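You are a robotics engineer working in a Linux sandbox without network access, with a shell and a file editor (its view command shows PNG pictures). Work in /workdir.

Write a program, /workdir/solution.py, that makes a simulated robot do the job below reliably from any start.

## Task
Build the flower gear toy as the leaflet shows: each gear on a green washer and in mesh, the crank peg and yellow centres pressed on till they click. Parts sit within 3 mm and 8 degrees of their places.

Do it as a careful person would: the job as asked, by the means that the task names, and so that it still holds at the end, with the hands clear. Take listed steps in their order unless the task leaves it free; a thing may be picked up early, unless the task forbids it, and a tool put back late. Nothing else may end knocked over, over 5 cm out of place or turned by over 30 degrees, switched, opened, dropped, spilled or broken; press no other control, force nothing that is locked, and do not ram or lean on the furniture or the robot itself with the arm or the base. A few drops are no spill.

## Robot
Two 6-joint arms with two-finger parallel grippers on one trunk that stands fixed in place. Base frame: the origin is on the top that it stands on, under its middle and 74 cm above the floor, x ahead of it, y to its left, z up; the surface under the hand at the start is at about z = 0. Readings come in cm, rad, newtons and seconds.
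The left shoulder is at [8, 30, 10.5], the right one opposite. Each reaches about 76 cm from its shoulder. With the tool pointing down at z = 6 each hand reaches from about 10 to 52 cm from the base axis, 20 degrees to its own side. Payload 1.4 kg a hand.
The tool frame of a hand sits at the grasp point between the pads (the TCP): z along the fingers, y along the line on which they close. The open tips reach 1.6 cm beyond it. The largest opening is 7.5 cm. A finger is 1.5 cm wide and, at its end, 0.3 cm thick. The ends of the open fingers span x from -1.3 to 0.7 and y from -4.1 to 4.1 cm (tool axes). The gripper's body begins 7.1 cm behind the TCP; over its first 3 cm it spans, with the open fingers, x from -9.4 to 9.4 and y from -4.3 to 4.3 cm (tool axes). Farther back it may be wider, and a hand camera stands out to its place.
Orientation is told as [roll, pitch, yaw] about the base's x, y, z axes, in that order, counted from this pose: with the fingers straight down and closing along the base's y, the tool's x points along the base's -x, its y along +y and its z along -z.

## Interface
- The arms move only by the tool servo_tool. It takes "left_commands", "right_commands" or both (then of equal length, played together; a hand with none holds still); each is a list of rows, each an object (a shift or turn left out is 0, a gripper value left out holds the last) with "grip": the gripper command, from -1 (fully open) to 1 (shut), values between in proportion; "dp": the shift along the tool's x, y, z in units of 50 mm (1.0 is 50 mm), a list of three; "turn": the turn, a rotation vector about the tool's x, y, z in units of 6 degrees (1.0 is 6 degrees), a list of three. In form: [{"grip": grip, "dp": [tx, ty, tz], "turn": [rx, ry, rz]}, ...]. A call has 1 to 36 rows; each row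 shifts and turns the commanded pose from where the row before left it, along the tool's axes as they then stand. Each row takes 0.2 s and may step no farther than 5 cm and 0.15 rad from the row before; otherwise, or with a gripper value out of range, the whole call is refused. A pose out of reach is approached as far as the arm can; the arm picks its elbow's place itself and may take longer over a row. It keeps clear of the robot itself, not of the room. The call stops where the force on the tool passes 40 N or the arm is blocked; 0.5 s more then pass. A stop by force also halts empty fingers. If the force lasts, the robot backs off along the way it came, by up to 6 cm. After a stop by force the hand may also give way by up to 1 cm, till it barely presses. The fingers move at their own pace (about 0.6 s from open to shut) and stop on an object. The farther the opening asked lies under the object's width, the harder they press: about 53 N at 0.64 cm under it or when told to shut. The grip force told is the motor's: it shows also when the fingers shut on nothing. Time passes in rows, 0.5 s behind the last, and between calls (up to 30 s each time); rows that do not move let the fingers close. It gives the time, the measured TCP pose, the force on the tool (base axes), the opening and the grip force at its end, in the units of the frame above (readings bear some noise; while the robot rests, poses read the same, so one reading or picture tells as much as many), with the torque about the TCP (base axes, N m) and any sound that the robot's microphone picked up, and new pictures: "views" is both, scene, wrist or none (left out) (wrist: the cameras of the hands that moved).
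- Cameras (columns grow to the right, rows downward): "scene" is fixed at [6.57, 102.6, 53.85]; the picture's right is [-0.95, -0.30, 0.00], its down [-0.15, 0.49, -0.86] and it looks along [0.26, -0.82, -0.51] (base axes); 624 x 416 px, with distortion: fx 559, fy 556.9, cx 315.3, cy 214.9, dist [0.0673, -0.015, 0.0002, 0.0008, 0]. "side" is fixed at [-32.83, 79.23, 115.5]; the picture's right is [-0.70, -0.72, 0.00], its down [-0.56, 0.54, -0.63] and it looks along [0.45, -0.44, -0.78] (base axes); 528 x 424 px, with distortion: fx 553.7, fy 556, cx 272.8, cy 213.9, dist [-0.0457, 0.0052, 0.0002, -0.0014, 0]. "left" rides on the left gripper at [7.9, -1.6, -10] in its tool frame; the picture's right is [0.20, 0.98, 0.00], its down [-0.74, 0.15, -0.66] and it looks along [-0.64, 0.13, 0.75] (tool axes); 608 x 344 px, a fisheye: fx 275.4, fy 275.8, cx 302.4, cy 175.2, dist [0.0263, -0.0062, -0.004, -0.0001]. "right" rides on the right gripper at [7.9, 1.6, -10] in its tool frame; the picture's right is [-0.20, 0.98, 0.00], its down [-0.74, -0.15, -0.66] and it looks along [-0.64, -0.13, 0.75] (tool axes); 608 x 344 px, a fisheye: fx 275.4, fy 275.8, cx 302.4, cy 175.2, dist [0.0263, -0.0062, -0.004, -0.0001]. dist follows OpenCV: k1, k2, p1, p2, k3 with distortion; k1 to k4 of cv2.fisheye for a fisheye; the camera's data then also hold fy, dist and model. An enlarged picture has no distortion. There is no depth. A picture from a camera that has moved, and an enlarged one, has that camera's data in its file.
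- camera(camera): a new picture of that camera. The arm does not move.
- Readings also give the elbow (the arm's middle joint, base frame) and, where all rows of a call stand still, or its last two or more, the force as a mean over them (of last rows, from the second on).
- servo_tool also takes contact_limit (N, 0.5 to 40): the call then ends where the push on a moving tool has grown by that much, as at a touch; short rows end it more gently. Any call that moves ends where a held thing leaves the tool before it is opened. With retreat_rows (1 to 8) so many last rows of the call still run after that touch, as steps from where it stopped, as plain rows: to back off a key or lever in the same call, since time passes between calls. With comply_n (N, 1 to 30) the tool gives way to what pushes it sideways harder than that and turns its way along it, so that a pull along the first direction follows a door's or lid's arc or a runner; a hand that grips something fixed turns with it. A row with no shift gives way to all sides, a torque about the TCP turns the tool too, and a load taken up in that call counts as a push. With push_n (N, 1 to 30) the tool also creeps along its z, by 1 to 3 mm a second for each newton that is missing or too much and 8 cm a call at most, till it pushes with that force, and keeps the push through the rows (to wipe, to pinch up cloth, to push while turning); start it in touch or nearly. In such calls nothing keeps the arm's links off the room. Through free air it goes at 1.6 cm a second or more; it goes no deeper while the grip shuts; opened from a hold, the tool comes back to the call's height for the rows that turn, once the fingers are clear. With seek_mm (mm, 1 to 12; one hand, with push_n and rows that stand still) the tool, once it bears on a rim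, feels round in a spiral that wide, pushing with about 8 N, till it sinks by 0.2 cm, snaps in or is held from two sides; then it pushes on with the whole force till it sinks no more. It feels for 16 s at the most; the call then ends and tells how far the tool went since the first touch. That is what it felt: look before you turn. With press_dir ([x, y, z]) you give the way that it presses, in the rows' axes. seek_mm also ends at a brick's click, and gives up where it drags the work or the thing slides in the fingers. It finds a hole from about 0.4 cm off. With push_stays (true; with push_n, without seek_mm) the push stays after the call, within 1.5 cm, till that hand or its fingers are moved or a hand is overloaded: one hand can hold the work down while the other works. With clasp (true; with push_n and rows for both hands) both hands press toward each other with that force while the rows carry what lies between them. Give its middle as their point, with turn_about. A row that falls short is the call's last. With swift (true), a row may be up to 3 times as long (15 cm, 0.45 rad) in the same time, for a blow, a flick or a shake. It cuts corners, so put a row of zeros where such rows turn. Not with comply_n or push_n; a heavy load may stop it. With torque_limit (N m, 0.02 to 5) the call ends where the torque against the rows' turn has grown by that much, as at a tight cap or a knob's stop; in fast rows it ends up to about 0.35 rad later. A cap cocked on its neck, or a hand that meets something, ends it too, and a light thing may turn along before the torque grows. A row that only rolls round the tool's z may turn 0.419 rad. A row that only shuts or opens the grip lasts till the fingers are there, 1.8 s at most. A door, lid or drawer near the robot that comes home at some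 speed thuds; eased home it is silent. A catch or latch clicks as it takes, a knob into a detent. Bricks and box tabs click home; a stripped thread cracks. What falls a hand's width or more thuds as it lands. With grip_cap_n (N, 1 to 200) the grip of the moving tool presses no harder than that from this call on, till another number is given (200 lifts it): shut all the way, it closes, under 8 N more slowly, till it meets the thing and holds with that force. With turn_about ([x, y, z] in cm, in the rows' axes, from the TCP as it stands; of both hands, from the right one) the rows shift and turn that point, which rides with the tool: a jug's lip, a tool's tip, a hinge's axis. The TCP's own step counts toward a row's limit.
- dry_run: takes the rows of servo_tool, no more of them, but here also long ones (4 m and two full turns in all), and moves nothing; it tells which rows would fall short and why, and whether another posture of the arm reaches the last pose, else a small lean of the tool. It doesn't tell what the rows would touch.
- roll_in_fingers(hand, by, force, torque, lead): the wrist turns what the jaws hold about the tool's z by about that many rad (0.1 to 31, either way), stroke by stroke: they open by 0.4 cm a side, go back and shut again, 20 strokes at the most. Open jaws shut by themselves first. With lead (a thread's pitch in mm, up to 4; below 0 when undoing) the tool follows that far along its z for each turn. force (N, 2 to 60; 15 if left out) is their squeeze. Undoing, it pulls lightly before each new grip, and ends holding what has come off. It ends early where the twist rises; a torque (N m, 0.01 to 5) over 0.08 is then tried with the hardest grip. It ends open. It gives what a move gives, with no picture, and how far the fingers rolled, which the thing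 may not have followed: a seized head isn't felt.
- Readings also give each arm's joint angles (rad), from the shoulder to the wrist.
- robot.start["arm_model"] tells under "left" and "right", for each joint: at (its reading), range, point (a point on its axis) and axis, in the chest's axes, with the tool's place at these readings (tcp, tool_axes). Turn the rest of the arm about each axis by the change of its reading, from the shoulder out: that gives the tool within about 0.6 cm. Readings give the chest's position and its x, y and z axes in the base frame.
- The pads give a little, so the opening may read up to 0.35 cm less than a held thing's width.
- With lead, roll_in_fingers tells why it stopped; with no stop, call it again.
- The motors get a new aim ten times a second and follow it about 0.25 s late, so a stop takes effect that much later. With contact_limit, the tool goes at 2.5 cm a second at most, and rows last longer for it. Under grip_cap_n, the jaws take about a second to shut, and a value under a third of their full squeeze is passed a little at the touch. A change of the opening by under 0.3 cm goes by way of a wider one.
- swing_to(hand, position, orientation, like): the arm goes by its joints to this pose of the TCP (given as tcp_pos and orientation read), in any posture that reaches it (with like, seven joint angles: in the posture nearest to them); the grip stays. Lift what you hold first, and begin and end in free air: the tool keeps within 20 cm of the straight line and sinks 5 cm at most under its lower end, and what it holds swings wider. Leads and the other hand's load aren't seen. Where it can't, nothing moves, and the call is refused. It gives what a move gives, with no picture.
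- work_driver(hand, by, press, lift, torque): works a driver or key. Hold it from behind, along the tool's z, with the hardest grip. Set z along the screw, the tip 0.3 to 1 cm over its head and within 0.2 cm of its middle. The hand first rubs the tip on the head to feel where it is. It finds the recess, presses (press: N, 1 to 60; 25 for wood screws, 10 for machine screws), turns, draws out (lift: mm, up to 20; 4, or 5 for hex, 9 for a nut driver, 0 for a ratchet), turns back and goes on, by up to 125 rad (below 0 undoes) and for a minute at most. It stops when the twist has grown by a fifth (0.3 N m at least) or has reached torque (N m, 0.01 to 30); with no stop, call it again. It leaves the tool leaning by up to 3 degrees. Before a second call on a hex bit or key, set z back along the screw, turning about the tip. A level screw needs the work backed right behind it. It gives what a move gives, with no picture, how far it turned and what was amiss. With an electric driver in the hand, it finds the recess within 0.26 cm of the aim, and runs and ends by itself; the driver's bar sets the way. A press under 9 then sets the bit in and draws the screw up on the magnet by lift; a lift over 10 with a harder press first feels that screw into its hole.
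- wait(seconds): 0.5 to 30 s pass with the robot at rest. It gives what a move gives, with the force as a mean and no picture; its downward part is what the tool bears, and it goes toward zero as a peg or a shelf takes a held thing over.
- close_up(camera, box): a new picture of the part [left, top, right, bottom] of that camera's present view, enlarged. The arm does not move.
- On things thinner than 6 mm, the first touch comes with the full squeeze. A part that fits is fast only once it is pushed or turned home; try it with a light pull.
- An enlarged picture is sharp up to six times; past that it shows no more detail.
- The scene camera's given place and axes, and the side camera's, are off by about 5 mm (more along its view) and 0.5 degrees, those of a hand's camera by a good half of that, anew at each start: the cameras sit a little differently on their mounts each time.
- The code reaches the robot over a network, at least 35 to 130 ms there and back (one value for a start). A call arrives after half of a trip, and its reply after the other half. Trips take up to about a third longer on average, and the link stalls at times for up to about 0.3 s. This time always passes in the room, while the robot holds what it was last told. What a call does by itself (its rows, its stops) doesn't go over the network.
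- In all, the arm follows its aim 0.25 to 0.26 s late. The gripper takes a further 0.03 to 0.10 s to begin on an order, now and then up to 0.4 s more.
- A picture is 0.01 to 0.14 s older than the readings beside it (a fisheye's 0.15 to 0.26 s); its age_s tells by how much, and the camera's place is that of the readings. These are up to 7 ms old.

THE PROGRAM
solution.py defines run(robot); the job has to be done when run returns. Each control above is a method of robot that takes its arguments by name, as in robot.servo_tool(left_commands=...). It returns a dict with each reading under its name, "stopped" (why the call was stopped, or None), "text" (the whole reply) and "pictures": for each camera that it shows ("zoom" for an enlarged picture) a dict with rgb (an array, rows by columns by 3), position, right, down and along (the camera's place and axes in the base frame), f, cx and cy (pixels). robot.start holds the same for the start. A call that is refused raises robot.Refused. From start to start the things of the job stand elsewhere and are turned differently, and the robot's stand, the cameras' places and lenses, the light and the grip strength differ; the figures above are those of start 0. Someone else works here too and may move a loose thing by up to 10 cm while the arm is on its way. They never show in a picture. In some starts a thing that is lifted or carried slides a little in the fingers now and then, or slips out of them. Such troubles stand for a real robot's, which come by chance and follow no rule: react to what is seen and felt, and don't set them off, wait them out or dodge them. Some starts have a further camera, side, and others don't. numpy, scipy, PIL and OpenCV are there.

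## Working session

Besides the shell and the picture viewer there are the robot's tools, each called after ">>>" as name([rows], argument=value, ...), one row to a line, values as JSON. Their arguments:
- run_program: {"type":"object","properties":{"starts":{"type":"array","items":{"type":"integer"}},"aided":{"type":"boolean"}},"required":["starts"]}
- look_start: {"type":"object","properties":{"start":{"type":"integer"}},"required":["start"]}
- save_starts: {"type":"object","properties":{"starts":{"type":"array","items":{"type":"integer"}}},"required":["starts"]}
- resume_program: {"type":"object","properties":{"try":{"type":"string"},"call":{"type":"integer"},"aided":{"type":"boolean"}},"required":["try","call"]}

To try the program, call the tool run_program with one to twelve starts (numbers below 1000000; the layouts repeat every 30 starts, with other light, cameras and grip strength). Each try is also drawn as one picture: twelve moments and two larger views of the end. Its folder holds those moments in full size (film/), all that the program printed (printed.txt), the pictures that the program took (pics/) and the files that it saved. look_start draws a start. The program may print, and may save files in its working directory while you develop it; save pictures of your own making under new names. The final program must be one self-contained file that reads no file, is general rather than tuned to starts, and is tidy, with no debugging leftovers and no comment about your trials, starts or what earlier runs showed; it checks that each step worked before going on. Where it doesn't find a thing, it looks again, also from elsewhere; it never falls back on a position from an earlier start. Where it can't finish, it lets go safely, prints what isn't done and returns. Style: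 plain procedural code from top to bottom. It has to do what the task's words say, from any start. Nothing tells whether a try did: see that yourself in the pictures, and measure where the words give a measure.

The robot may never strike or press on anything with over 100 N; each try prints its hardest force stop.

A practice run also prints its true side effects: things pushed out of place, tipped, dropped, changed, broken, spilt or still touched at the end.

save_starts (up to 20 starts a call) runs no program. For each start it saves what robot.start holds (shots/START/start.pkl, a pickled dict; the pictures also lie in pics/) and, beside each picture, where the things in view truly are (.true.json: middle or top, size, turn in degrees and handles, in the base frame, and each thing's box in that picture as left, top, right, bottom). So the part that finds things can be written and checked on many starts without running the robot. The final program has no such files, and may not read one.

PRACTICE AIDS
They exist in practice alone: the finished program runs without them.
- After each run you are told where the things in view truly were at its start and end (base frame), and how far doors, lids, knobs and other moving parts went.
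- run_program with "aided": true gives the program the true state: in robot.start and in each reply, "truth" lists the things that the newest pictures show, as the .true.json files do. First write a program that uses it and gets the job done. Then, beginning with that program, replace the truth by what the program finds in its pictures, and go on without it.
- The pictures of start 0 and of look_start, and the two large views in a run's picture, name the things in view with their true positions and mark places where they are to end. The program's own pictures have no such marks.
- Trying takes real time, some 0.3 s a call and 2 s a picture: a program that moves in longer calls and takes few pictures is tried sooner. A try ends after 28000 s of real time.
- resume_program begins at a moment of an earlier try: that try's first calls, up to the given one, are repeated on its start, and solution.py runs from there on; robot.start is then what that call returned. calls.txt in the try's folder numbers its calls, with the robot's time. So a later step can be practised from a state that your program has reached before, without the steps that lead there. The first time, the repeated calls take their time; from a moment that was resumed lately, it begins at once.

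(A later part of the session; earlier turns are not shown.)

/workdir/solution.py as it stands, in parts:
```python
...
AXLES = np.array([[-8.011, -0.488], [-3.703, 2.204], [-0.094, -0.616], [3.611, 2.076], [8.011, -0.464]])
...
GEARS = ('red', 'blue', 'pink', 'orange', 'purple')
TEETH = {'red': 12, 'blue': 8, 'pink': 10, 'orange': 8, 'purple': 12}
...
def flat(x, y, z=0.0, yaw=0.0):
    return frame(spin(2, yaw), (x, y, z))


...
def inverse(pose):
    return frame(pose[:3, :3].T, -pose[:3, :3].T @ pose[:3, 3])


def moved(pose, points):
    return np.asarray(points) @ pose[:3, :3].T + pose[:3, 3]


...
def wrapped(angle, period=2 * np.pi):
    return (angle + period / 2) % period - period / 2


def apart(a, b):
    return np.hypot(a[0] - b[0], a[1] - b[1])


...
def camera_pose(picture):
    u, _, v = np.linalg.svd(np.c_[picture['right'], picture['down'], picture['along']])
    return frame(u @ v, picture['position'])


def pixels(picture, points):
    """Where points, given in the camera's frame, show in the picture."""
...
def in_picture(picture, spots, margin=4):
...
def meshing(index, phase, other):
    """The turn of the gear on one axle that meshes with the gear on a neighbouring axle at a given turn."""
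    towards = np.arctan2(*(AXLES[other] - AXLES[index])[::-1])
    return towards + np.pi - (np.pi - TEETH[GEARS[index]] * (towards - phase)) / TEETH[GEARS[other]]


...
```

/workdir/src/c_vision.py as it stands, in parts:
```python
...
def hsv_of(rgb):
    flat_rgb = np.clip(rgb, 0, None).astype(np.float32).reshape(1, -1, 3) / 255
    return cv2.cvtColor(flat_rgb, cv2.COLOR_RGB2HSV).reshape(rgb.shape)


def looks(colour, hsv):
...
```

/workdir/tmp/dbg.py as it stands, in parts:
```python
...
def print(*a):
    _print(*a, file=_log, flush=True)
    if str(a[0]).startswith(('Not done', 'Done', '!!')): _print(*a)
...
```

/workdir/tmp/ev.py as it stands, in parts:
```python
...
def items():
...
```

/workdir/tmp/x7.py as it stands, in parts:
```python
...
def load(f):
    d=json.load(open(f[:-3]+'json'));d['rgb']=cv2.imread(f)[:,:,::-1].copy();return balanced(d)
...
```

>>> run_program(starts=[82,83,84,85,86,87,88,89,90,91])

```text
start 82: the program ran to its end; ended at 698 s after 414 calls; force stops 0; side effects: none; picture: runs/037_start82/film.png
truly, at the start (base frame, cm): gear board middle [31.0, 8.6, 2.9], turned -86.0 degrees; leaf washer middle [46.5, 13.1, 0.5], turned -153.0 degrees; petal gear middle [28.2, 32.3, 1.0], turned 72.0 degrees; leaf washer middle [26.7, -16.3, 0.5], turned -23.0 degrees; petal gear middle [17.4, 25.3, 1.0], turned -118.0 degrees; leaf washer middle [44.9, -2.8, 0.5], turned 125.0 degrees; petal gear middle [24.3, 49.3, 1.0], turned 106.0 degrees; leaf washer middle [9.0, -2.9, 0.5], turned 16.0 degrees; petal gear middle [42.4, 30.8, 1.0], turned 27.0 degrees; leaf washer middle [45.9, -19.1, 0.5], turned -156.0 degrees; petal gear middle [9.1, 45.2, 1.0], turned -36.0 degrees; flower centre middle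 [36.3, -18.2, 0.6], turned 150.0 degrees; flower centre middle [28.5, -9.8, 0.6], turned -5.0 degrees; flower centre middle [11.4, -18.2, 0.6], turned 92.0 degrees; flower centre middle [20.4, -11.0, 0.6], turned -33.0 degrees; flower centre middle [19.5, -5.0, 0.6], turned 89.0 degrees
truly, at the end (base frame, cm): gear board middle [31.0, 8.6, 2.9], turned -87.0 degrees; leaf washer middle [30.0, 16.5, 2.7], turned -117.0 degrees; petal gear middle [30.0, 16.6, 4.1], turned -17.0 degrees; leaf washer middle [33.4, 5.2, 2.8], turned 19.0 degrees; petal gear middle [33.0, 12.4, 4.2], turned -175.0 degrees; leaf washer middle [33.1, 12.5, 2.8], turned 21.0 degrees; petal gear middle [30.4, 8.7, 4.2], turned 40.0 degrees; leaf washer middle [30.5, 8.7, 2.8], turned 4.0 degrees; petal gear middle [33.3, 5.1, 4.2], turned -52.0 degrees; leaf washer middle [31.0, 0.5, 2.8], turned -81.0 degrees; petal gear middle [31.0, 0.6, 4.2], turned -117.0 degrees; flower centre middle [33.3, 5.1, 5.8], turned -179.0 degrees; flower centre middle [33.0, 12.5, 5.8], turned 78.0 degrees; flower centre middle [31.0, 0.6, 5.8], turned 87.0 degrees; flower centre middle [30.4, 8.7, 5.8], turned -33.0 degrees; flower centre middle [30.0, 16.6, 5.8], turned 138.0 degrees
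Done: the toy is built.

start 83: the program ran to its end; ended at 842 s after 489 calls; force stops 0; side effects: none; picture: runs/037_start83/film.png
truly, at the start (base frame, cm): gear board middle [34.7, 22.1, 2.9], turned 0.0 degrees; leaf washer middle [11.4, -15.9, 0.5], turned 103.0 degrees; petal gear middle [21.2, 40.7, 1.0], turned 49.0 degrees; leaf washer middle [36.6, 4.6, 0.5], turned -6.0 degrees; petal gear middle [19.7, 53.3, 1.0], turned -122.0 degrees; leaf washer middle [25.2, -10.4, 0.5], turned 142.0 degrees; petal gear middle [34.7, 47.4, 1.0], turned 100.0 degrees; leaf washer middle [55.2, -17.4, 0.5], turned 165.0 degrees; petal gear middle [31.3, 36.0, 1.0], turned -146.0 degrees; leaf washer middle [34.1, -22.3, 0.5], turned 70.0 degrees; petal gear middle [18.6, 7.8, 1.0], turned 131.0 degrees; flower centre middle [18.6, -15.9, 0.6], turned -178.0 degrees; flower centre middle [39.7, 10.4, 0.6], turned 142.0 degrees; flower centre middle [26.1, 7.2, 0.6], turned 18.0 degrees; flower centre middle [44.0, -2.8, 0.6], turned 140.0 degrees; flower centre middle [49.2, -12.1, 0.6], turned -1.0 degrees
truly, at the end (base frame, cm): gear board middle [34.7, 22.1, 2.9], turned -1.0 degrees; leaf washer middle [26.6, 21.8, 2.8], turned 105.0 degrees; petal gear middle [26.7, 21.7, 4.2], turned -23.0 degrees; leaf washer middle [31.2, 24.4, 2.8], turned 6.0 degrees; petal gear middle [31.0, 24.4, 4.2], turned -178.0 degrees; leaf washer middle [38.3, 24.2, 2.8], turned -137.0 degrees; petal gear middle [34.6, 21.5, 4.2], turned 55.0 degrees; leaf washer middle [42.7, 21.5, 2.8], turned -103.0 degrees; petal gear middle [38.3, 24.2, 4.2], turned -145.0 degrees; leaf washer middle [34.6, 21.5, 2.8], turned 154.0 degrees; petal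 gear middle [42.8, 21.6, 4.2], turned -179.0 degrees; flower centre middle [34.6, 21.5, 5.8], turned -38.0 degrees; flower centre middle [31.0, 24.4, 5.8], turned 159.0 degrees; flower centre middle [38.3, 24.2, 5.8], turned 56.0 degrees; flower centre middle [26.7, 21.7, 5.8], turned 162.0 degrees; flower centre middle [42.7, 21.6, 5.8], turned 74.0 degrees
Done: the toy is built.

start 84: the program ran to its end; ended at 648 s after 394 calls; force stops 0; side effects: none; picture: runs/037_start84/film.png
truly, at the start (base frame, cm): gear board middle [32.0, 11.0, 2.9], turned -90.0 degrees; leaf washer middle [41.8, -7.3, 0.5], turned 42.0 degrees; petal gear middle [28.6, 54.9, 1.0], turned 53.0 degrees; leaf washer middle [13.1, -2.9, 0.5], turned 122.0 degrees; petal gear middle [32.1, 28.5, 1.0], turned 90.0 degrees; leaf washer middle [25.0, -11.6, 0.5], turned -124.0 degrees; petal gear middle [40.4, 31.3, 1.0], turned -176.0 degrees; leaf washer middle [18.1, 3.3, 0.5], turned -39.0 degrees; petal gear middle [24.8, 38.1, 1.0], turned 155.0 degrees; leaf washer middle [32.6, -16.8, 0.5], turned -178.0 degrees; petal gear middle [7.2, 15.4, 1.0], turned -51.0 degrees; flower centre middle [12.7, -21.8, 0.6], turned 98.0 degrees; flower centre middle [59.4, -13.3, 0.6], turned -62.0 degrees; flower centre middle [45.7, 7.3, 0.6], turned -85.0 degrees; flower centre middle [19.8, 12.4, 0.6], turned 50.0 degrees; flower centre middle [48.1, -13.6, 0.6], turned 10.0 degrees
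truly, at the end (base frame, cm): gear board middle [32.0, 11.0, 2.9], turned -90.0 degrees; leaf washer middle [31.5, 11.2, 2.8], turned 75.0 degrees; petal gear middle [31.5, 19.0, 4.1], turned -6.0 degrees; leaf washer middle [34.2, 14.8, 2.8], turned 168.0 degrees; petal gear middle [34.2, 14.7, 4.2], turned 68.0 degrees; leaf washer middle [34.0, 7.3, 2.8], turned -130.0 degrees; petal gear middle [31.4, 11.1, 4.2], turned 164.0 degrees; leaf washer middle [31.6, 19.0, 2.7], turned -5.0 degrees; petal gear middle [34.1, 7.4, 4.2], turned 101.0 degrees; leaf washer middle [31.5, 3.0, 2.8], turned -146.0 degrees; petal gear middle [31.6, 3.0, 4.2], turned -43.0 degrees; flower centre middle [31.6, 3.0, 5.8], turned 138.0 degrees; flower centre middle [31.4, 11.1, 5.8], turned -15.0 degrees; flower centre middle [34.2, 14.7, 5.8], turned -114.0 degrees; flower centre middle [31.5, 19.0, 5.8], turned 101.0 degrees; flower centre middle [34.1, 7.4, 5.8], turned 39.0 degrees
Done: the toy is built.

start 85: the program ran to its end; ended at 730 s after 423 calls; force stops 0; side effects: none; picture: runs/037_start85/film.png
truly, at the start (base frame, cm): gear board middle [32.0, 16.0, 2.9], turned -90.0 degrees; leaf washer middle [17.2, 21.2, 0.5], turned -97.0 degrees; petal gear middle [46.3, 46.4, 1.0], turned -98.0 degrees; leaf washer middle [19.6, -0.1, 0.5], turned 13.0 degrees; petal gear middle [25.5, 34.6, 1.0], turned 84.0 degrees; leaf washer middle [34.8, -6.3, 0.5], turned 61.0 degrees; petal gear middle [45.7, 23.4, 1.0], turned -95.0 degrees; leaf washer middle [23.3, -11.6, 0.5], turned 115.0 degrees; petal gear middle [26.4, 46.6, 1.0], turned 150.0 degrees; leaf washer middle [43.0, -9.7, 0.5], turned -76.0 degrees; petal gear middle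 [16.3, 45.5, 1.0], turned 122.0 degrees; flower centre middle [38.5, -0.7, 0.6], turned -20.0 degrees; flower centre middle [11.6, 18.6, 0.6], turned 69.0 degrees; flower centre middle [14.6, -4.0, 0.6], turned -59.0 degrees; flower centre middle [17.6, -25.0, 0.6], turned -123.0 degrees; flower centre middle [43.7, 6.2, 0.6], turned -2.0 degrees
truly, at the end (base frame, cm): gear board middle [32.0, 16.0, 2.9], turned -90.0 degrees; leaf washer middle [31.5, 24.0, 2.7], turned -140.0 degrees; petal gear middle [31.6, 24.0, 4.1], turned -173.0 degrees; leaf washer middle [34.3, 19.8, 2.8], turned 70.0 degrees; petal gear middle [34.2, 19.7, 4.2], turned 47.0 degrees; leaf washer middle [31.3, 16.1, 2.8], turned 171.0 degrees; petal gear middle [31.4, 16.2, 4.2], turned -69.0 degrees; leaf washer middle [31.6, 8.1, 2.8], turned 66.0 degrees; petal gear middle [34.1, 12.4, 4.2], turned 78.0 degrees; leaf washer middle [34.2, 12.4, 2.8], turned -14.0 degrees; petal gear middle [31.5, 8.0, 4.2], turned 3.0 degrees; flower centre middle [31.4, 16.1, 5.8], turned -5.0 degrees; flower centre middle [31.6, 24.0, 5.8], turned 99.0 degrees; flower centre middle [34.1, 12.4, 5.8], turned -11.0 degrees; flower centre middle [31.6, 8.0, 5.8], turned -132.0 degrees; flower centre middle [34.2, 19.7, 5.8], turned 4.0 degrees
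Done: the toy is built.

start 86: the program ran to its end; ended at 730 s after 443 calls; force stops 0; side effects: none; picture: runs/037_start86/film.png
truly, at the start (base frame, cm): gear board middle [30.1, -15.5, 2.9], turned -92.0 degrees; leaf washer middle [41.8, -15.4, 0.5], turned -112.0 degrees; petal gear middle [17.6, -6.7, 1.0], turned 173.0 degrees; leaf washer middle [12.5, -16.5, 0.5], turned -113.0 degrees; petal gear middle [37.8, 10.1, 1.0], turned 131.0 degrees; leaf washer middle [34.3, -46.3, 0.5], turned 92.0 degrees; petal gear middle [31.3, 23.2, 1.0], turned 129.0 degrees; leaf washer middle [13.2, -38.2, 0.5], turned -117.0 degrees; petal gear middle [55.1, 15.2, 1.0], turned -118.0 degrees; leaf washer middle [42.8, -38.0, 0.5], turned 92.0 degrees; petal gear middle [13.0, 8.5, 1.0], turned -32.0 degrees; flower centre middle [42.0, -30.6, 0.6], turned -24.0 degrees; flower centre middle [24.2, -47.7, 0.6], turned 3.0 degrees; flower centre middle [16.6, -22.9, 0.6], turned -166.0 degrees; flower centre middle [48.9, -37.7, 0.6], turned 162.0 degrees; flower centre middle [20.0, -13.7, 0.6], turned -100.0 degrees
truly, at the end (base frame, cm): gear board middle [30.1, -15.5, 2.9], turned -92.0 degrees; leaf washer middle [32.4, -11.9, 2.8], turned -93.0 degrees; petal gear middle [29.9, -7.4, 4.1], turned -155.0 degrees; leaf washer middle [29.9, -7.5, 2.7], turned -84.0 degrees; petal gear middle [32.5, -11.8, 4.2], turned 102.0 degrees; leaf washer middle [29.3, -23.4, 2.8], turned 142.0 degrees; petal gear middle [29.5, -15.4, 4.2], turned 61.0 degrees; leaf washer middle [29.5, -15.5, 2.8], turned -84.0 degrees; petal gear middle [32.0, -19.1, 4.2], turned 134.0 degrees; leaf washer middle [32.1, -19.0, 2.8], turned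 83.0 degrees; petal gear middle [29.4, -23.4, 4.2], turned -97.0 degrees; flower centre middle [29.5, -15.4, 5.8], turned 10.0 degrees; flower centre middle [29.4, -23.5, 5.8], turned 64.0 degrees; flower centre middle [32.4, -11.8, 5.8], turned -119.0 degrees; flower centre middle [32.1, -19.2, 5.8], turned -146.0 degrees; flower centre middle [29.9, -7.4, 5.8], turned -167.0 degrees
Done: the toy is built.

start 87: the program ran to its end; ended at 624 s after 382 calls; force stops 0; side effects: none; picture: runs/037_start87/film.png
truly, at the start (base frame, cm): gear board middle [32.0, 26.0, 2.9], turned -90.0 degrees; leaf washer middle [38.6, -15.9, 0.5], turned -63.0 degrees; petal gear middle [42.9, 62.8, 1.0], turned -168.0 degrees; leaf washer middle [43.1, 21.5, 0.5], turned -76.0 degrees; petal gear middle [19.4, 30.5, 1.0], turned 62.0 degrees; leaf washer middle [44.4, 9.1, 0.5], turned 85.0 degrees; petal gear middle [16.1, 59.0, 1.0], turned -76.0 degrees; leaf washer middle [32.1, 3.7, 0.5], turned -171.0 degrees; petal gear middle [14.0, 38.4, 1.0], turned 72.0 degrees; leaf washer middle [21.1, 17.9, 0.5], turned -165.0 degrees; petal gear middle [38.7, 49.4, 1.0], turned -105.0 degrees; flower centre middle [25.3, -0.7, 0.6], turned -37.0 degrees; flower centre middle [30.1, -10.4, 0.6], turned 44.0 degrees; flower centre middle [46.4, 29.4, 0.6], turned -168.0 degrees; flower centre middle [31.9, -1.3, 0.6], turned -34.0 degrees; flower centre middle [34.5, 8.7, 0.6], turned 171.0 degrees
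truly, at the end (base frame, cm): gear board middle [32.0, 26.0, 2.9], turned -90.0 degrees; leaf washer middle [31.7, 18.0, 2.8], turned -7.0 degrees; petal gear middle [31.6, 34.0, 4.1], turned 176.0 degrees; leaf washer middle [31.6, 34.0, 2.7], turned -44.0 degrees; petal gear middle [34.3, 29.7, 4.2], turned 20.0 degrees; leaf washer middle [31.4, 26.2, 2.8], turned 101.0 degrees; petal gear middle [31.4, 26.1, 4.2], turned -157.0 degrees; leaf washer middle [34.0, 22.4, 2.8], turned -141.0 degrees; petal gear middle [34.1, 22.4, 4.2], turned -39.0 degrees; leaf washer middle [34.2, 29.7, 2.8], turned -162.0 degrees; petal gear middle [31.6, 18.0, 4.2], turned -160.0 degrees; flower centre middle [31.4, 26.1, 5.8], turned 14.0 degrees; flower centre middle [31.6, 18.0, 5.8], turned 133.0 degrees; flower centre middle [31.6, 34.0, 5.8], turned -162.0 degrees; flower centre middle [34.1, 22.4, 5.8], turned 7.0 degrees; flower centre middle [34.2, 29.7, 5.8], turned -157.0 degrees
Done: the toy is built.

start 88: the program ran to its end; ended at 957 s after 558 calls; force stops 0; side effects: none; picture: runs/037_start88/film.png
truly, at the start (base frame, cm): gear board middle [32.0, 16.0, 2.9], turned -90.0 degrees; leaf washer middle [34.3, -7.5, 0.5], turned 69.0 degrees; petal gear middle [42.5, 38.1, 1.0], turned -101.0 degrees; leaf washer middle [15.7, -0.3, 0.5], turned -97.0 degrees; petal gear middle [28.0, 55.3, 1.0], turned 147.0 degrees; leaf washer middle [23.5, -11.5, 0.5], turned 153.0 degrees; petal gear middle [44.5, 16.0, 1.0], turned -7.0 degrees; leaf washer middle [19.2, 6.3, 0.5], turned -148.0 degrees; petal gear middle [31.7, 35.6, 1.0], turned 21.0 degrees; leaf washer middle [16.1, 15.6, 0.5], turned 40.0 degrees; petal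 gear middle [21.7, 35.1, 1.0], turned 62.0 degrees; flower centre middle [38.0, -26.8, 0.6], turned 70.0 degrees; flower centre middle [40.9, -14.3, 0.6], turned 177.0 degrees; flower centre middle [27.3, -18.2, 0.6], turned -119.0 degrees; flower centre middle [31.9, -2.3, 0.6], turned 32.0 degrees; flower centre middle [35.2, -22.5, 0.6], turned -128.0 degrees
truly, at the end (base frame, cm): gear board middle [32.0, 16.0, 2.9], turned -90.0 degrees; leaf washer middle [34.2, 12.4, 2.8], turned 21.0 degrees; petal gear middle [31.6, 24.0, 4.1], turned -167.0 degrees; leaf washer middle [31.5, 16.1, 2.8], turned -6.0 degrees; petal gear middle [34.2, 19.7, 4.2], turned 87.0 degrees; leaf washer middle [31.5, 8.1, 2.8], turned 137.0 degrees; petal gear middle [31.4, 16.1, 4.2], turned -33.0 degrees; leaf washer middle [34.2, 19.6, 2.8], turned -110.0 degrees; petal gear middle [34.1, 12.4, 4.2], turned -15.0 degrees; leaf washer middle [31.7, 24.1, 2.7], turned 41.0 degrees; petal gear middle [31.5, 8.0, 4.2], turned -26.0 degrees; flower centre middle [31.6, 8.0, 5.8], turned 122.0 degrees; flower centre middle [34.2, 19.7, 5.8], turned -117.0 degrees; flower centre middle [31.4, 16.1, 5.8], turned -70.0 degrees; flower centre middle [31.5, 24.0, 5.8], turned 88.0 degrees; flower centre middle [34.1, 12.4, 5.8], turned -48.0 degrees
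Done: the toy is built.

start 89: the program ran to its end; ended at 695 s after 399 calls; force stops 0; side effects: none; picture: runs/037_start89/film.png
truly, at the start (base frame, cm): gear board middle [25.8, -6.0, 2.9], turned 178.0 degrees; leaf washer middle [27.9, -38.0, 0.5], turned 126.0 degrees; petal gear middle [18.7, 25.2, 1.0], turned 28.0 degrees; leaf washer middle [45.6, -28.7, 0.5], turned 36.0 degrees; petal gear middle [49.8, 17.3, 1.0], turned 12.0 degrees; leaf washer middle [41.4, -38.1, 0.5], turned 96.0 degrees; petal gear middle [55.1, 9.6, 1.0], turned 103.0 degrees; leaf washer middle [35.9, -44.0, 0.5], turned 132.0 degrees; petal gear middle [34.0, 13.2, 1.0], turned 89.0 degrees; leaf washer middle [22.3, -31.3, 0.5], turned -20.0 degrees; petal gear middle [11.7, 10.6, 1.0], turned 93.0 degrees; flower centre middle [20.5, -43.5, 0.6], turned 118.0 degrees; flower centre middle [29.2, -21.7, 0.6], turned 52.0 degrees; flower centre middle [43.1, -21.1, 0.6], turned 1.0 degrees; flower centre middle [30.6, -16.9, 0.6], turned -78.0 degrees; flower centre middle [44.4, -13.0, 0.6], turned -44.0 degrees
truly, at the end (base frame, cm): gear board middle [25.8, -6.0, 2.9], turned 178.0 degrees; leaf washer middle [33.7, -5.8, 2.7], turned -158.0 degrees; petal gear middle [33.8, -5.8, 4.1], turned -140.0 degrees; leaf washer middle [17.9, -5.2, 2.8], turned 11.0 degrees; petal gear middle [29.4, -8.3, 4.2], turned -4.0 degrees; leaf washer middle [22.0, -8.0, 2.8], turned 161.0 degrees; petal gear middle [25.9, -5.4, 4.2], turned 60.0 degrees; leaf washer middle [29.3, -8.3, 2.8], turned 175.0 degrees; petal gear middle [22.0, -8.0, 4.2], turned 69.0 degrees; leaf washer middle [26.0, -5.3, 2.8], turned 69.0 degrees; petal gear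 middle [17.8, -5.2, 4.2], turned 95.0 degrees; flower centre middle [29.4, -8.4, 5.8], turned -179.0 degrees; flower centre middle [33.8, -5.9, 5.8], turned 69.0 degrees; flower centre middle [22.1, -7.9, 5.8], turned 42.0 degrees; flower centre middle [25.9, -5.4, 5.8], turned -46.0 degrees; flower centre middle [17.8, -5.2, 5.8], turned -2.0 degrees
Done: the toy is built.

start 90: the program ran to its end; ended at 638 s after 380 calls; force stops 0; side effects: none; picture: runs/037_start90/film.png
truly, at the start (base frame, cm): gear board middle [41.1, 24.2, 2.9], turned -93.0 degrees; leaf washer middle [21.0, 26.6, 0.5], turned -40.0 degrees; petal gear middle [43.6, 58.9, 1.0], turned 12.0 degrees; leaf washer middle [30.8, -11.2, 0.5], turned -160.0 degrees; petal gear middle [28.5, 54.0, 1.0], turned -111.0 degrees; leaf washer middle [43.2, 6.3, 0.5], turned 22.0 degrees; petal gear middle [45.4, 44.4, 1.0], turned -40.0 degrees; leaf washer middle [32.6, -4.6, 0.5], turned 109.0 degrees; petal gear middle [29.3, 38.6, 1.0], turned 167.0 degrees; leaf washer middle [40.5, -6.5, 0.5], turned 49.0 degrees; petal gear middle [15.0, 43.2, 1.0], turned 122.0 degrees; flower centre middle [24.8, 8.7, 0.6], turned -1.0 degrees; flower centre middle [27.3, -1.5, 0.6], turned -115.0 degrees; flower centre middle [18.8, -15.5, 0.6], turned 110.0 degrees; flower centre middle [19.1, 35.1, 0.6], turned -133.0 degrees; flower centre middle [29.2, 17.4, 0.6], turned -2.0 degrees
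truly, at the end (base frame, cm): gear board middle [41.1, 24.2, 2.9], turned -93.0 degrees; leaf washer middle [41.1, 32.2, 2.7], turned -51.0 degrees; petal gear middle [41.0, 32.2, 4.1], turned -12.0 degrees; leaf washer middle [40.3, 16.1, 2.8], turned -112.0 degrees; petal gear middle [43.5, 27.8, 4.2], turned -157.0 degrees; leaf washer middle [43.6, 27.9, 2.8], turned 51.0 degrees; petal gear middle [40.5, 24.3, 4.2], turned -91.0 degrees; leaf washer middle [40.5, 24.4, 2.8], turned 136.0 degrees; petal gear middle [43.1, 20.5, 4.2], turned 146.0 degrees; leaf washer middle [43.1, 20.6, 2.8], turned 75.0 degrees; petal gear middle [40.3, 16.3, 4.2], turned 14.0 degrees; flower centre middle [40.5, 24.3, 5.8], turned 39.0 degrees; flower centre middle [43.0, 20.5, 5.8], turned -77.0 degrees; flower centre middle [40.3, 16.2, 5.8], turned -118.0 degrees; flower centre middle [41.1, 32.2, 5.8], turned 153.0 degrees; flower centre middle [43.5, 27.8, 5.8], turned 13.0 degrees
Done: the toy is built.

start 91: the program ran to its end; ended at 679 s after 402 calls; force stops 0; side effects: none; picture: runs/037_start91/film.png
truly, at the start (base frame, cm): gear board middle [30.2, 18.3, 2.9], turned -91.0 degrees; leaf washer middle [21.3, -0.4, 0.5], turned 80.0 degrees; petal gear middle [45.7, 53.2, 1.0], turned -21.0 degrees; leaf washer middle [33.2, -17.4, 0.5], turned 94.0 degrees; petal gear middle [31.2, 41.6, 1.0], turned 170.0 degrees; leaf washer middle [47.6, -17.2, 0.5], turned -169.0 degrees; petal gear middle [14.8, 44.1, 1.0], turned -100.0 degrees; leaf washer middle [22.4, -8.9, 0.5], turned -20.0 degrees; petal gear middle [15.5, 35.1, 1.0], turned -160.0 degrees; leaf washer middle [30.8, -26.5, 0.5], turned -167.0 degrees; petal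 gear middle [30.1, 60.9, 1.0], turned 117.0 degrees; flower centre middle [15.4, 25.4, 0.6], turned 101.0 degrees; flower centre middle [33.8, -0.2, 0.6], turned 42.0 degrees; flower centre middle [29.3, 2.0, 0.6], turned 176.0 degrees; flower centre middle [41.0, 12.2, 0.6], turned -112.0 degrees; flower centre middle [36.1, -7.2, 0.6], turned 9.0 degrees
truly, at the end (base frame, cm): gear board middle [30.2, 18.3, 2.9], turned -91.0 degrees; leaf washer middle [29.8, 26.4, 2.7], turned 152.0 degrees; petal gear middle [29.8, 26.3, 4.1], turned 0.0 degrees; leaf washer middle [32.2, 14.7, 2.8], turned 132.0 degrees; petal gear middle [32.5, 22.0, 4.2], turned 142.0 degrees; leaf washer middle [29.6, 18.3, 2.8], turned -75.0 degrees; petal gear middle [29.6, 18.4, 4.2], turned 143.0 degrees; leaf washer middle [32.6, 22.0, 2.8], turned 37.0 degrees; petal gear middle [32.2, 14.6, 4.2], turned 127.0 degrees; petal gear middle [29.6, 10.3, 4.2], turned 27.0 degrees; flower centre middle [29.9, 26.3, 5.8], turned 84.0 degrees; flower centre middle [32.2, 14.6, 5.8], turned 59.0 degrees; flower centre middle [29.6, 18.4, 5.8], turned -158.0 degrees; flower centre middle [32.5, 22.0, 5.8], turned -101.0 degrees; flower centre middle [29.6, 10.3, 5.8], turned 99.0 degrees; crank peg middle [31.8, 26.3, 5.7], turned 179.0 degrees
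Done: the toy is built.
```

```bash
cd /workdir/tmp; md5sum ../solution.py; cat > v.py <<'E'
from tr import *
import json
# true end poses as reported: board (x, y, yaw), then gears (x, y, yaw)
R={82:((31.0,8.6,-87),[(30.0,16.6,-17),(33.0,12.4,-175),(30.4,8.7,40),(33.3,5.1,-52),(31.0,0.6,-117)]),
83:((34.7,22.1,-1),[(26.7,21.7,-23),(31.0,24.4,-178),(34.6,21.5,55),(38.3,24.2,-145),(42.8,21.6,-179)]),
84:((32,11,-90),[(31.5,19.0,-6),(34.2,14.7,68),(31.4,11.1,164),(34.1,7.4,101),(31.6,3.0,-43)]),
85:((32,16,-90),[(31.6,24.0,-173),(34.2,19.7,47),(31.4,16.2,-69),(34.1,12.4,78),(31.5,8.0,3)]),
86:((30.1,-15.5,-92),[(29.9,-7.4,-155),(32.5,-11.8,102),(29.5,-15.4,61),(32.0,-19.1,134),(29.4,-23.4,-97)]),
87:((32,26,-90),[(31.6,34.0,176),(34.3,29.7,20),(31.4,26.1,-157),(34.1,22.4,-39),(31.6,18.0,-160)]),
88:((32,16,-90),[(31.6,24.0,-167),(34.2,19.7,87),(31.4,16.1,-33),(34.1,12.4,-15),(31.5,8.0,-26)]),
89:((25.8,-6,178),[(33.8,-5.8,-140),(29.4,-8.3,-4),(25.9,-5.4,60),(22.0,-8.0,69),(17.8,-5.2,95)]),
90:((41.1,24.2,-93),[(41.0,32.2,-12),(43.5,27.8,-157),(40.5,24.3,-91),(43.1,20.5,146),(40.3,16.3,14)]),
91:((30.2,18.3,-91),[(29.8,26.3,0),(32.5,22.0,142),(29.6,18.4,143),(32.2,14.6,127),(29.6,10.3,27)])}
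ims=[]
for s,(b,G) in R.items():
    B=flat(b[0],b[1],0,np.radians(b[2]))
    off=[apart(moved(B,[*a,0]),g)*10 for a,g in zip(AXLES,G)]
    ph=[np.radians(g[2]-b[2]) for g in G]
    err=[wrapped(meshing(i,ph[i],i+1)-ph[i+1],2*np.pi/TEETH[GEARS[i+1]])/(2*np.pi/TEETH[GEARS[i+1]]) for i in range(4)]
    print(s,'gear off axle mm',np.round(off,1),'mesh error in tooth pitches',np.round(err,2))
    f=sorted(glob.glob('/workdir/runs/037_start%d/pics/*_[lr]*.png'%s),key=lambda f:int(f.split('/')[-1].split('_')[0]))
    for g in f[::-1]:
        p=json.load(open(g[:-4]+'.json'));p.setdefault('f',p.get('fx'));im=cv2.imread(g);p['rgb']=im
        u=pixels(p,moved(inverse(camera_pose(p)),np.array([[x,y,5] for x,y,_ in G])))
        if in_picture(p,u,25).all(): break
    c=u.mean(0);x=int(np.clip(c[0]-200,0,208));y=int(np.clip(c[1]-150,0,44));t=im[y:y+300,x:x+400].copy()
    cv2.putText(t,'%d  %s of %s'%(s,g.split('/')[-1][:3],f[-1].split('/')[-1][:3]),(5,20),0,.6,(0,0,255),2);ims.append(t)
ims+=[ims[0]*0]*2
cv2.imwrite('a.png',np.vstack([np.hstack(ims[i:i+4]) for i in (0,4,8)]))
E
python3 v.py
```

```text
b6197d8e184344abd76dba8fb9d35e13  ../solution.py
82 gear off axle mm [1.  0.2 0.4 0.4 0.5] mesh error in tooth pitches [-0.1   0.03 -0.01  0.06]
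83 gear off axle mm [0.6 0.5 0.2 1.  1.4] mesh error in tooth pitches [-0.06 -0.02 -0.06 -0.03]
84 gear off axle mm [0.2 0.  0.2 0.3 0.6] mesh error in tooth pitches [-0.03  0.03  0.    0.02]
85 gear off axle mm [0.9 0.  1.1 0.3 0.4] mesh error in tooth pitches [ 0.   -0.03 -0.02  0.  ]
86 gear off axle mm [0.8 1.  0.2 0.9 1. ] mesh error in tooth pitches [ 0.07  0.04  0.03 -0.02]
87 gear off axle mm [0.9 1.  0.2 0.3 0.6] mesh error in tooth pitches [-0.03  0.02  0.03  0.03]
88 gear off axle mm [0.9 0.  0.2 0.3 0.4] mesh error in tooth pitches [-0.09  0.08  0.05  0.03]
89 gear off axle mm [0.2 0.4 0.2 1.3 0.6] mesh error in tooth pitches [-0.08 -0.08  0.    0.02]
90 gear off axle mm [0.4 0.2 0.3 1.2 1.1] mesh error in tooth pitches [ 0.   -0.03 -0.07 -0.04]
91 gear off axle mm [0.6 0.5 0.2 0.5 0. ] mesh error in tooth pitches [ 0.07 -0.08 -0.04  0.06]
```

View /workdir/tmp/a.png

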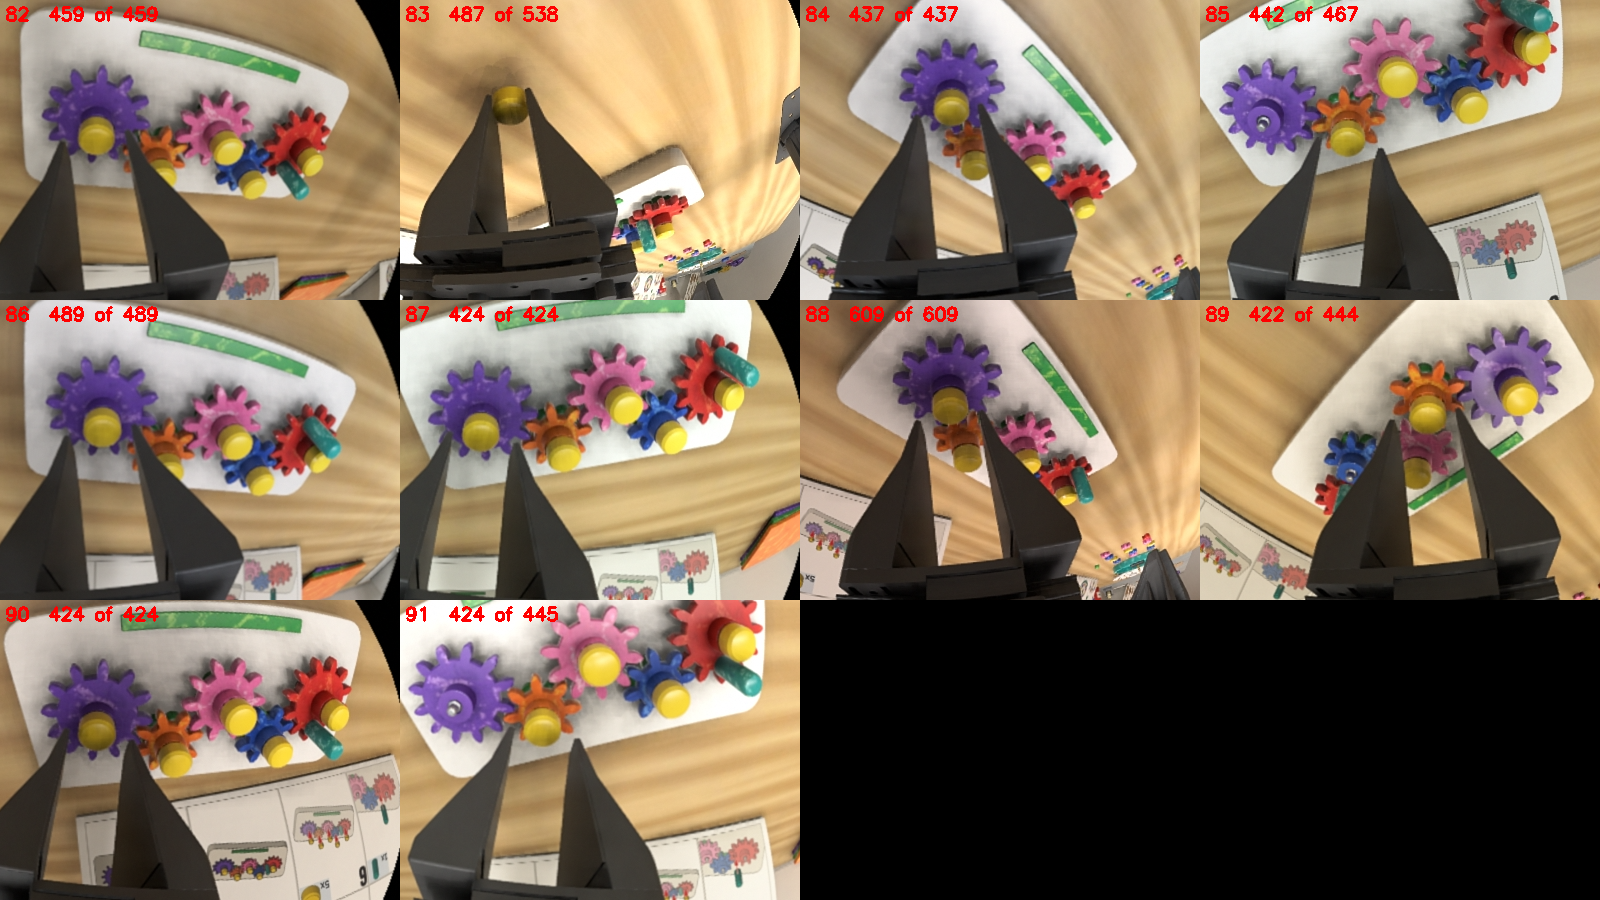

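```bash
cd /workdir/tmp; cat > v2.py <<'E'
from tr import *
import json
B={82:(31,8.6),83:(34.7,22.1),84:(32,11),85:(32,16),86:(30.1,-15.5),87:(32,26),88:(32,16),89:(25.8,-6),90:(41.1,24.2),91:(30.2,18.3)}
ims=[]
for s in B:
    im=cv2.imread(sorted(glob.glob('/workdir/runs/037_start%d/film/*.png'%s))[-1])
    t=cv2.resize(im[20:340,40:467],(400,300),interpolation=cv2.INTER_AREA);cv2.putText(t,str(s),(5,20),0,.6,(0,0,255),2);ims.append(t)
for s,red in ((84,(31.5,19,5)),(89,(33.8,-5.8,5))):
    f=sorted(glob.glob('/workdir/runs/037_start%d/pics/*_[lr]*.png'%s),key=lambda f:int(f.split('/')[-1].split('_')[0]))
    best=None
    for g in f[-26:]:
        p=json.load(open(g[:-4]+'.json'));p.setdefault('f',p.get('fx'));im=cv2.imread(g);p['rgb']=im
        u=pixels(p,moved(inverse(camera_pose(p)),np.array(red)))
        if not in_picture(p,u,25): continue
        x=int(np.clip(u[0]-100,0,408));y=int(np.clip(u[1]-75,0,194));t=im[y:y+150,x:x+200]
        k=looks('teal',hsv_of(t[:,:,::-1].astype(float))).sum()
        if best is None or k>best[0]: best=(k,t,g)
    t=cv2.resize(best[1],(400,300),interpolation=cv2.INTER_CUBIC);cv2.putText(t,'%d %s'%(s,best[2].split('/')[-1]),(5,20),0,.6,(0,0,255),2);ims.append(t)
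cv2.imwrite('a.png',np.vstack([np.hstack(ims[i:i+4]) for i in (0,4,8)]))
E
python3 v2.py; head -5 ../runs/037_start88/calls.txt; for s in 82 83 84 85 86 87 88 89 90 91; do echo "$s $(awk '{print $4}' ../runs/037_start$s/calls.txt | sort | uniq -c | tr -s ' \n' ' ') | $(awk 'NF>4' ../runs/037_start$s/calls.txt | head -3 | cut -c1-120)"; done; cat ../runs/037_start88/printed.txt | head
```

```text
1 0.2 s close_up
2 1.0 s swing_to
3 3.5 s servo_tool
4 3.6 s close_up
5 7.3 s servo_tool
82  59 close_up 62 dry_run 291 servo_tool 2 swing_to  | 
83  67 close_up 74 dry_run 346 servo_tool 2 swing_to  | 
84  59 close_up 64 dry_run 269 servo_tool 2 swing_to  | 
85  60 close_up 65 dry_run 296 servo_tool 2 swing_to  | 
86  59 close_up 86 dry_run 296 servo_tool 2 swing_to  | 
87  58 close_up 59 dry_run 263 servo_tool 2 swing_to  | 
88  74 close_up 84 dry_run 397 servo_tool 3 swing_to  | 
89  59 close_up 56 dry_run 282 servo_tool 2 swing_to  | 
90  57 close_up 64 dry_run 257 servo_tool 2 swing_to  | 
91  57 close_up 61 dry_run 282 servo_tool 2 swing_to  | 
Done: the toy is built.
```

View /workdir/tmp/a.png

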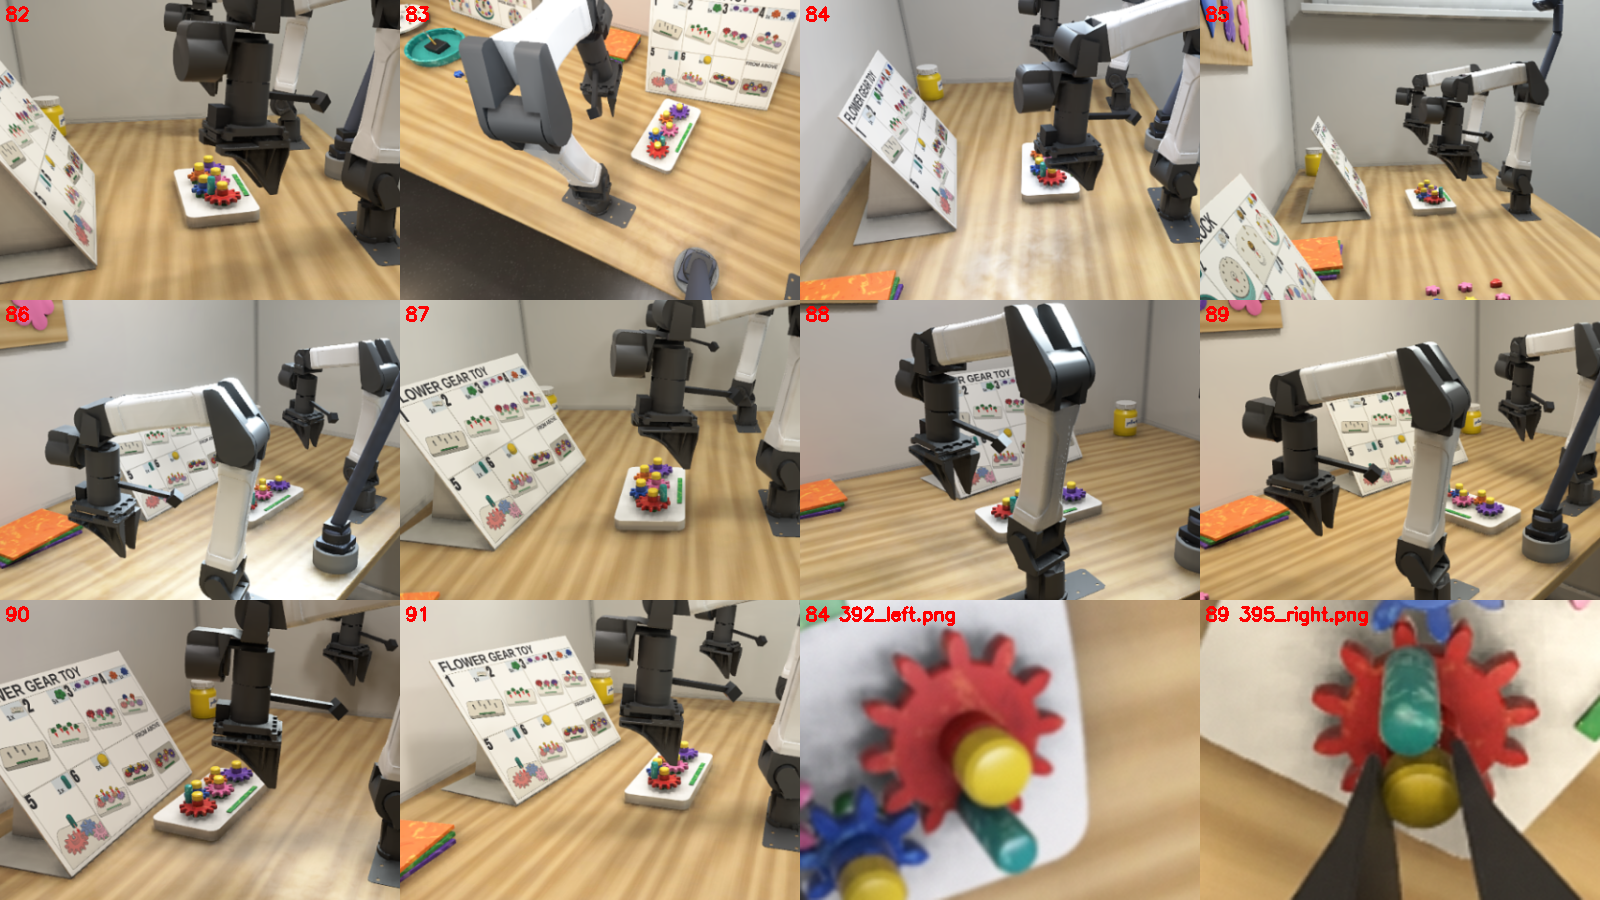

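```bash
cd /workdir/tmp; grep -n -B6 -A4 swing_to ../runs/037_start88/calls.txt | tail -12; cat > v3.py <<'E'
from tr import *
import json
L=[l.split() for l in open('/workdir/runs/037_start88/calls.txt')]
k=[int(l[0]) for l in L if l[3]=='swing_to'][-1]
f=sorted(glob.glob('/workdir/runs/037_start88/pics/*.png'),key=lambda f:int(f.split('/')[-1].split('_')[0]))
f=[g for g in f if int(g.split('/')[-1].split('_')[0])>0]
z=[i for i,g in enumerate(f) if 'zoom' in g];n=sum(l[3]=='close_up' and int(l[0])<k for l in L)
print(k,n,len(z),f[z[n-1]]);i=z[n-1];ims=[]
for g in [g for g in f[max(i-8,0):i+24] if 'zoom' not in g][:16]:
    t=cv2.resize(cv2.imread(g),(400,226),interpolation=cv2.INTER_AREA);cv2.putText(t,g.split('/')[-1],(5,20),0,.6,(0,0,255),2);ims.append(t)
ims+=[ims[0]*0]*(16-len(ims))
cv2.imwrite('a.png',np.vstack([np.hstack(ims[i:i+4]) for i in (0,4,8,12)]))
E
python3 v3.py
```

```text
--
260-260 439.2 s dry_run
261-261 441.9 s servo_tool
262-262 442.1 s dry_run
263-263 447.0 s servo_tool
264-264 447.8 s dry_run
265-265 449.6 s servo_tool
266:266 457.7 s swing_to
267-267 457.7 s dry_run
268-268 462.7 s servo_tool
269-269 462.8 s dry_run
270-270 465.8 s servo_tool
266 35 74 /workdir/runs/037_start88/pics/292_zoom.png
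```

View /workdir/tmp/a.png

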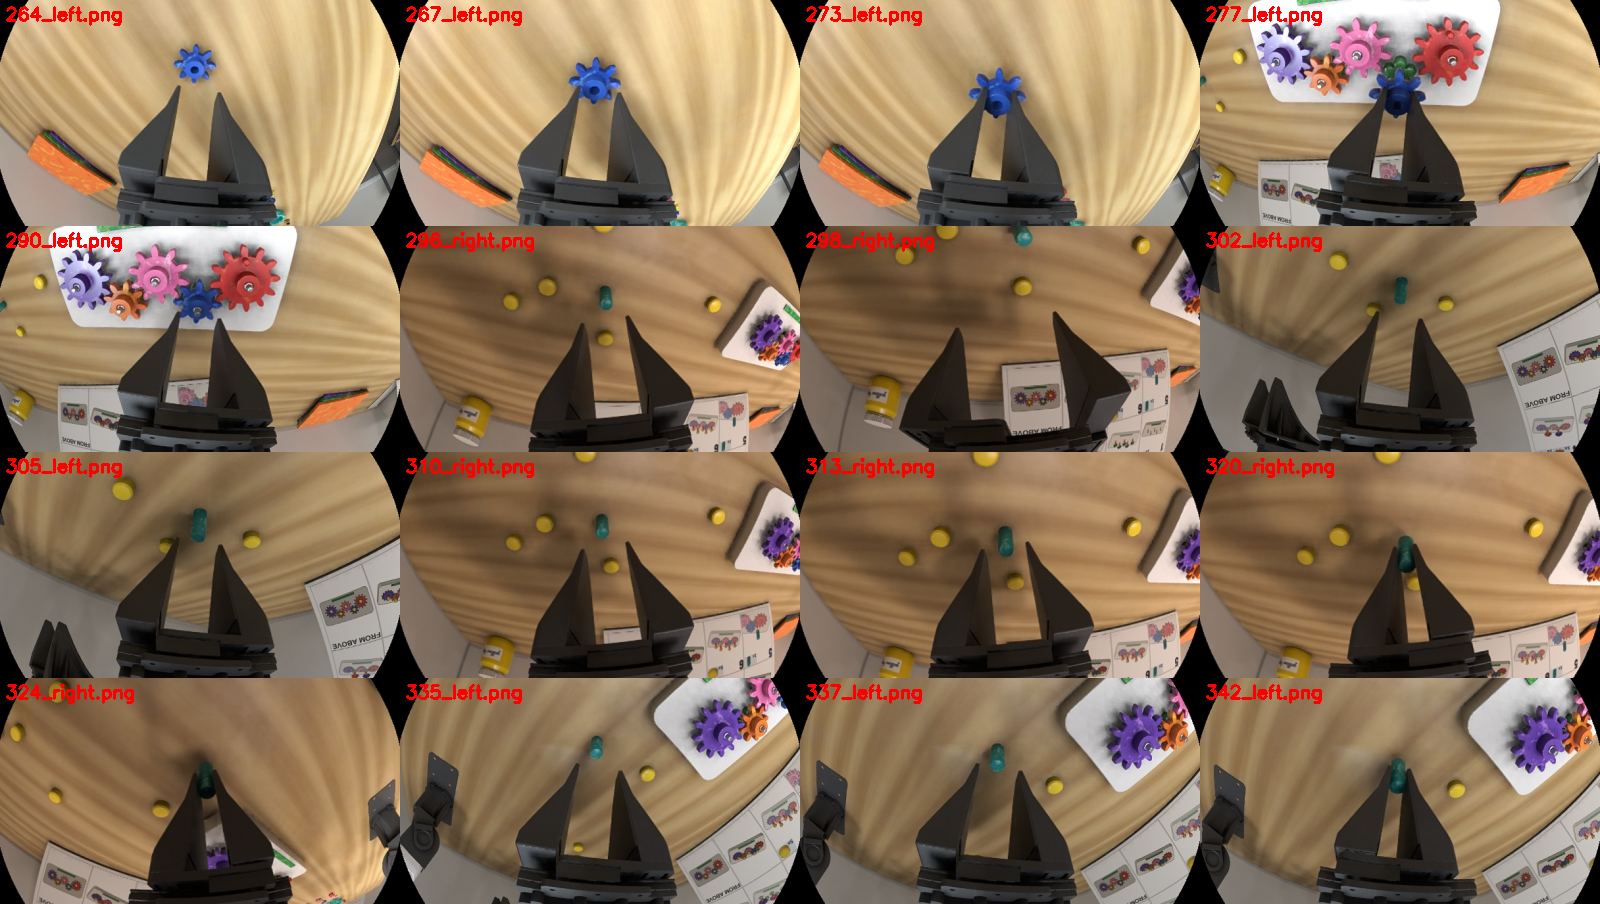

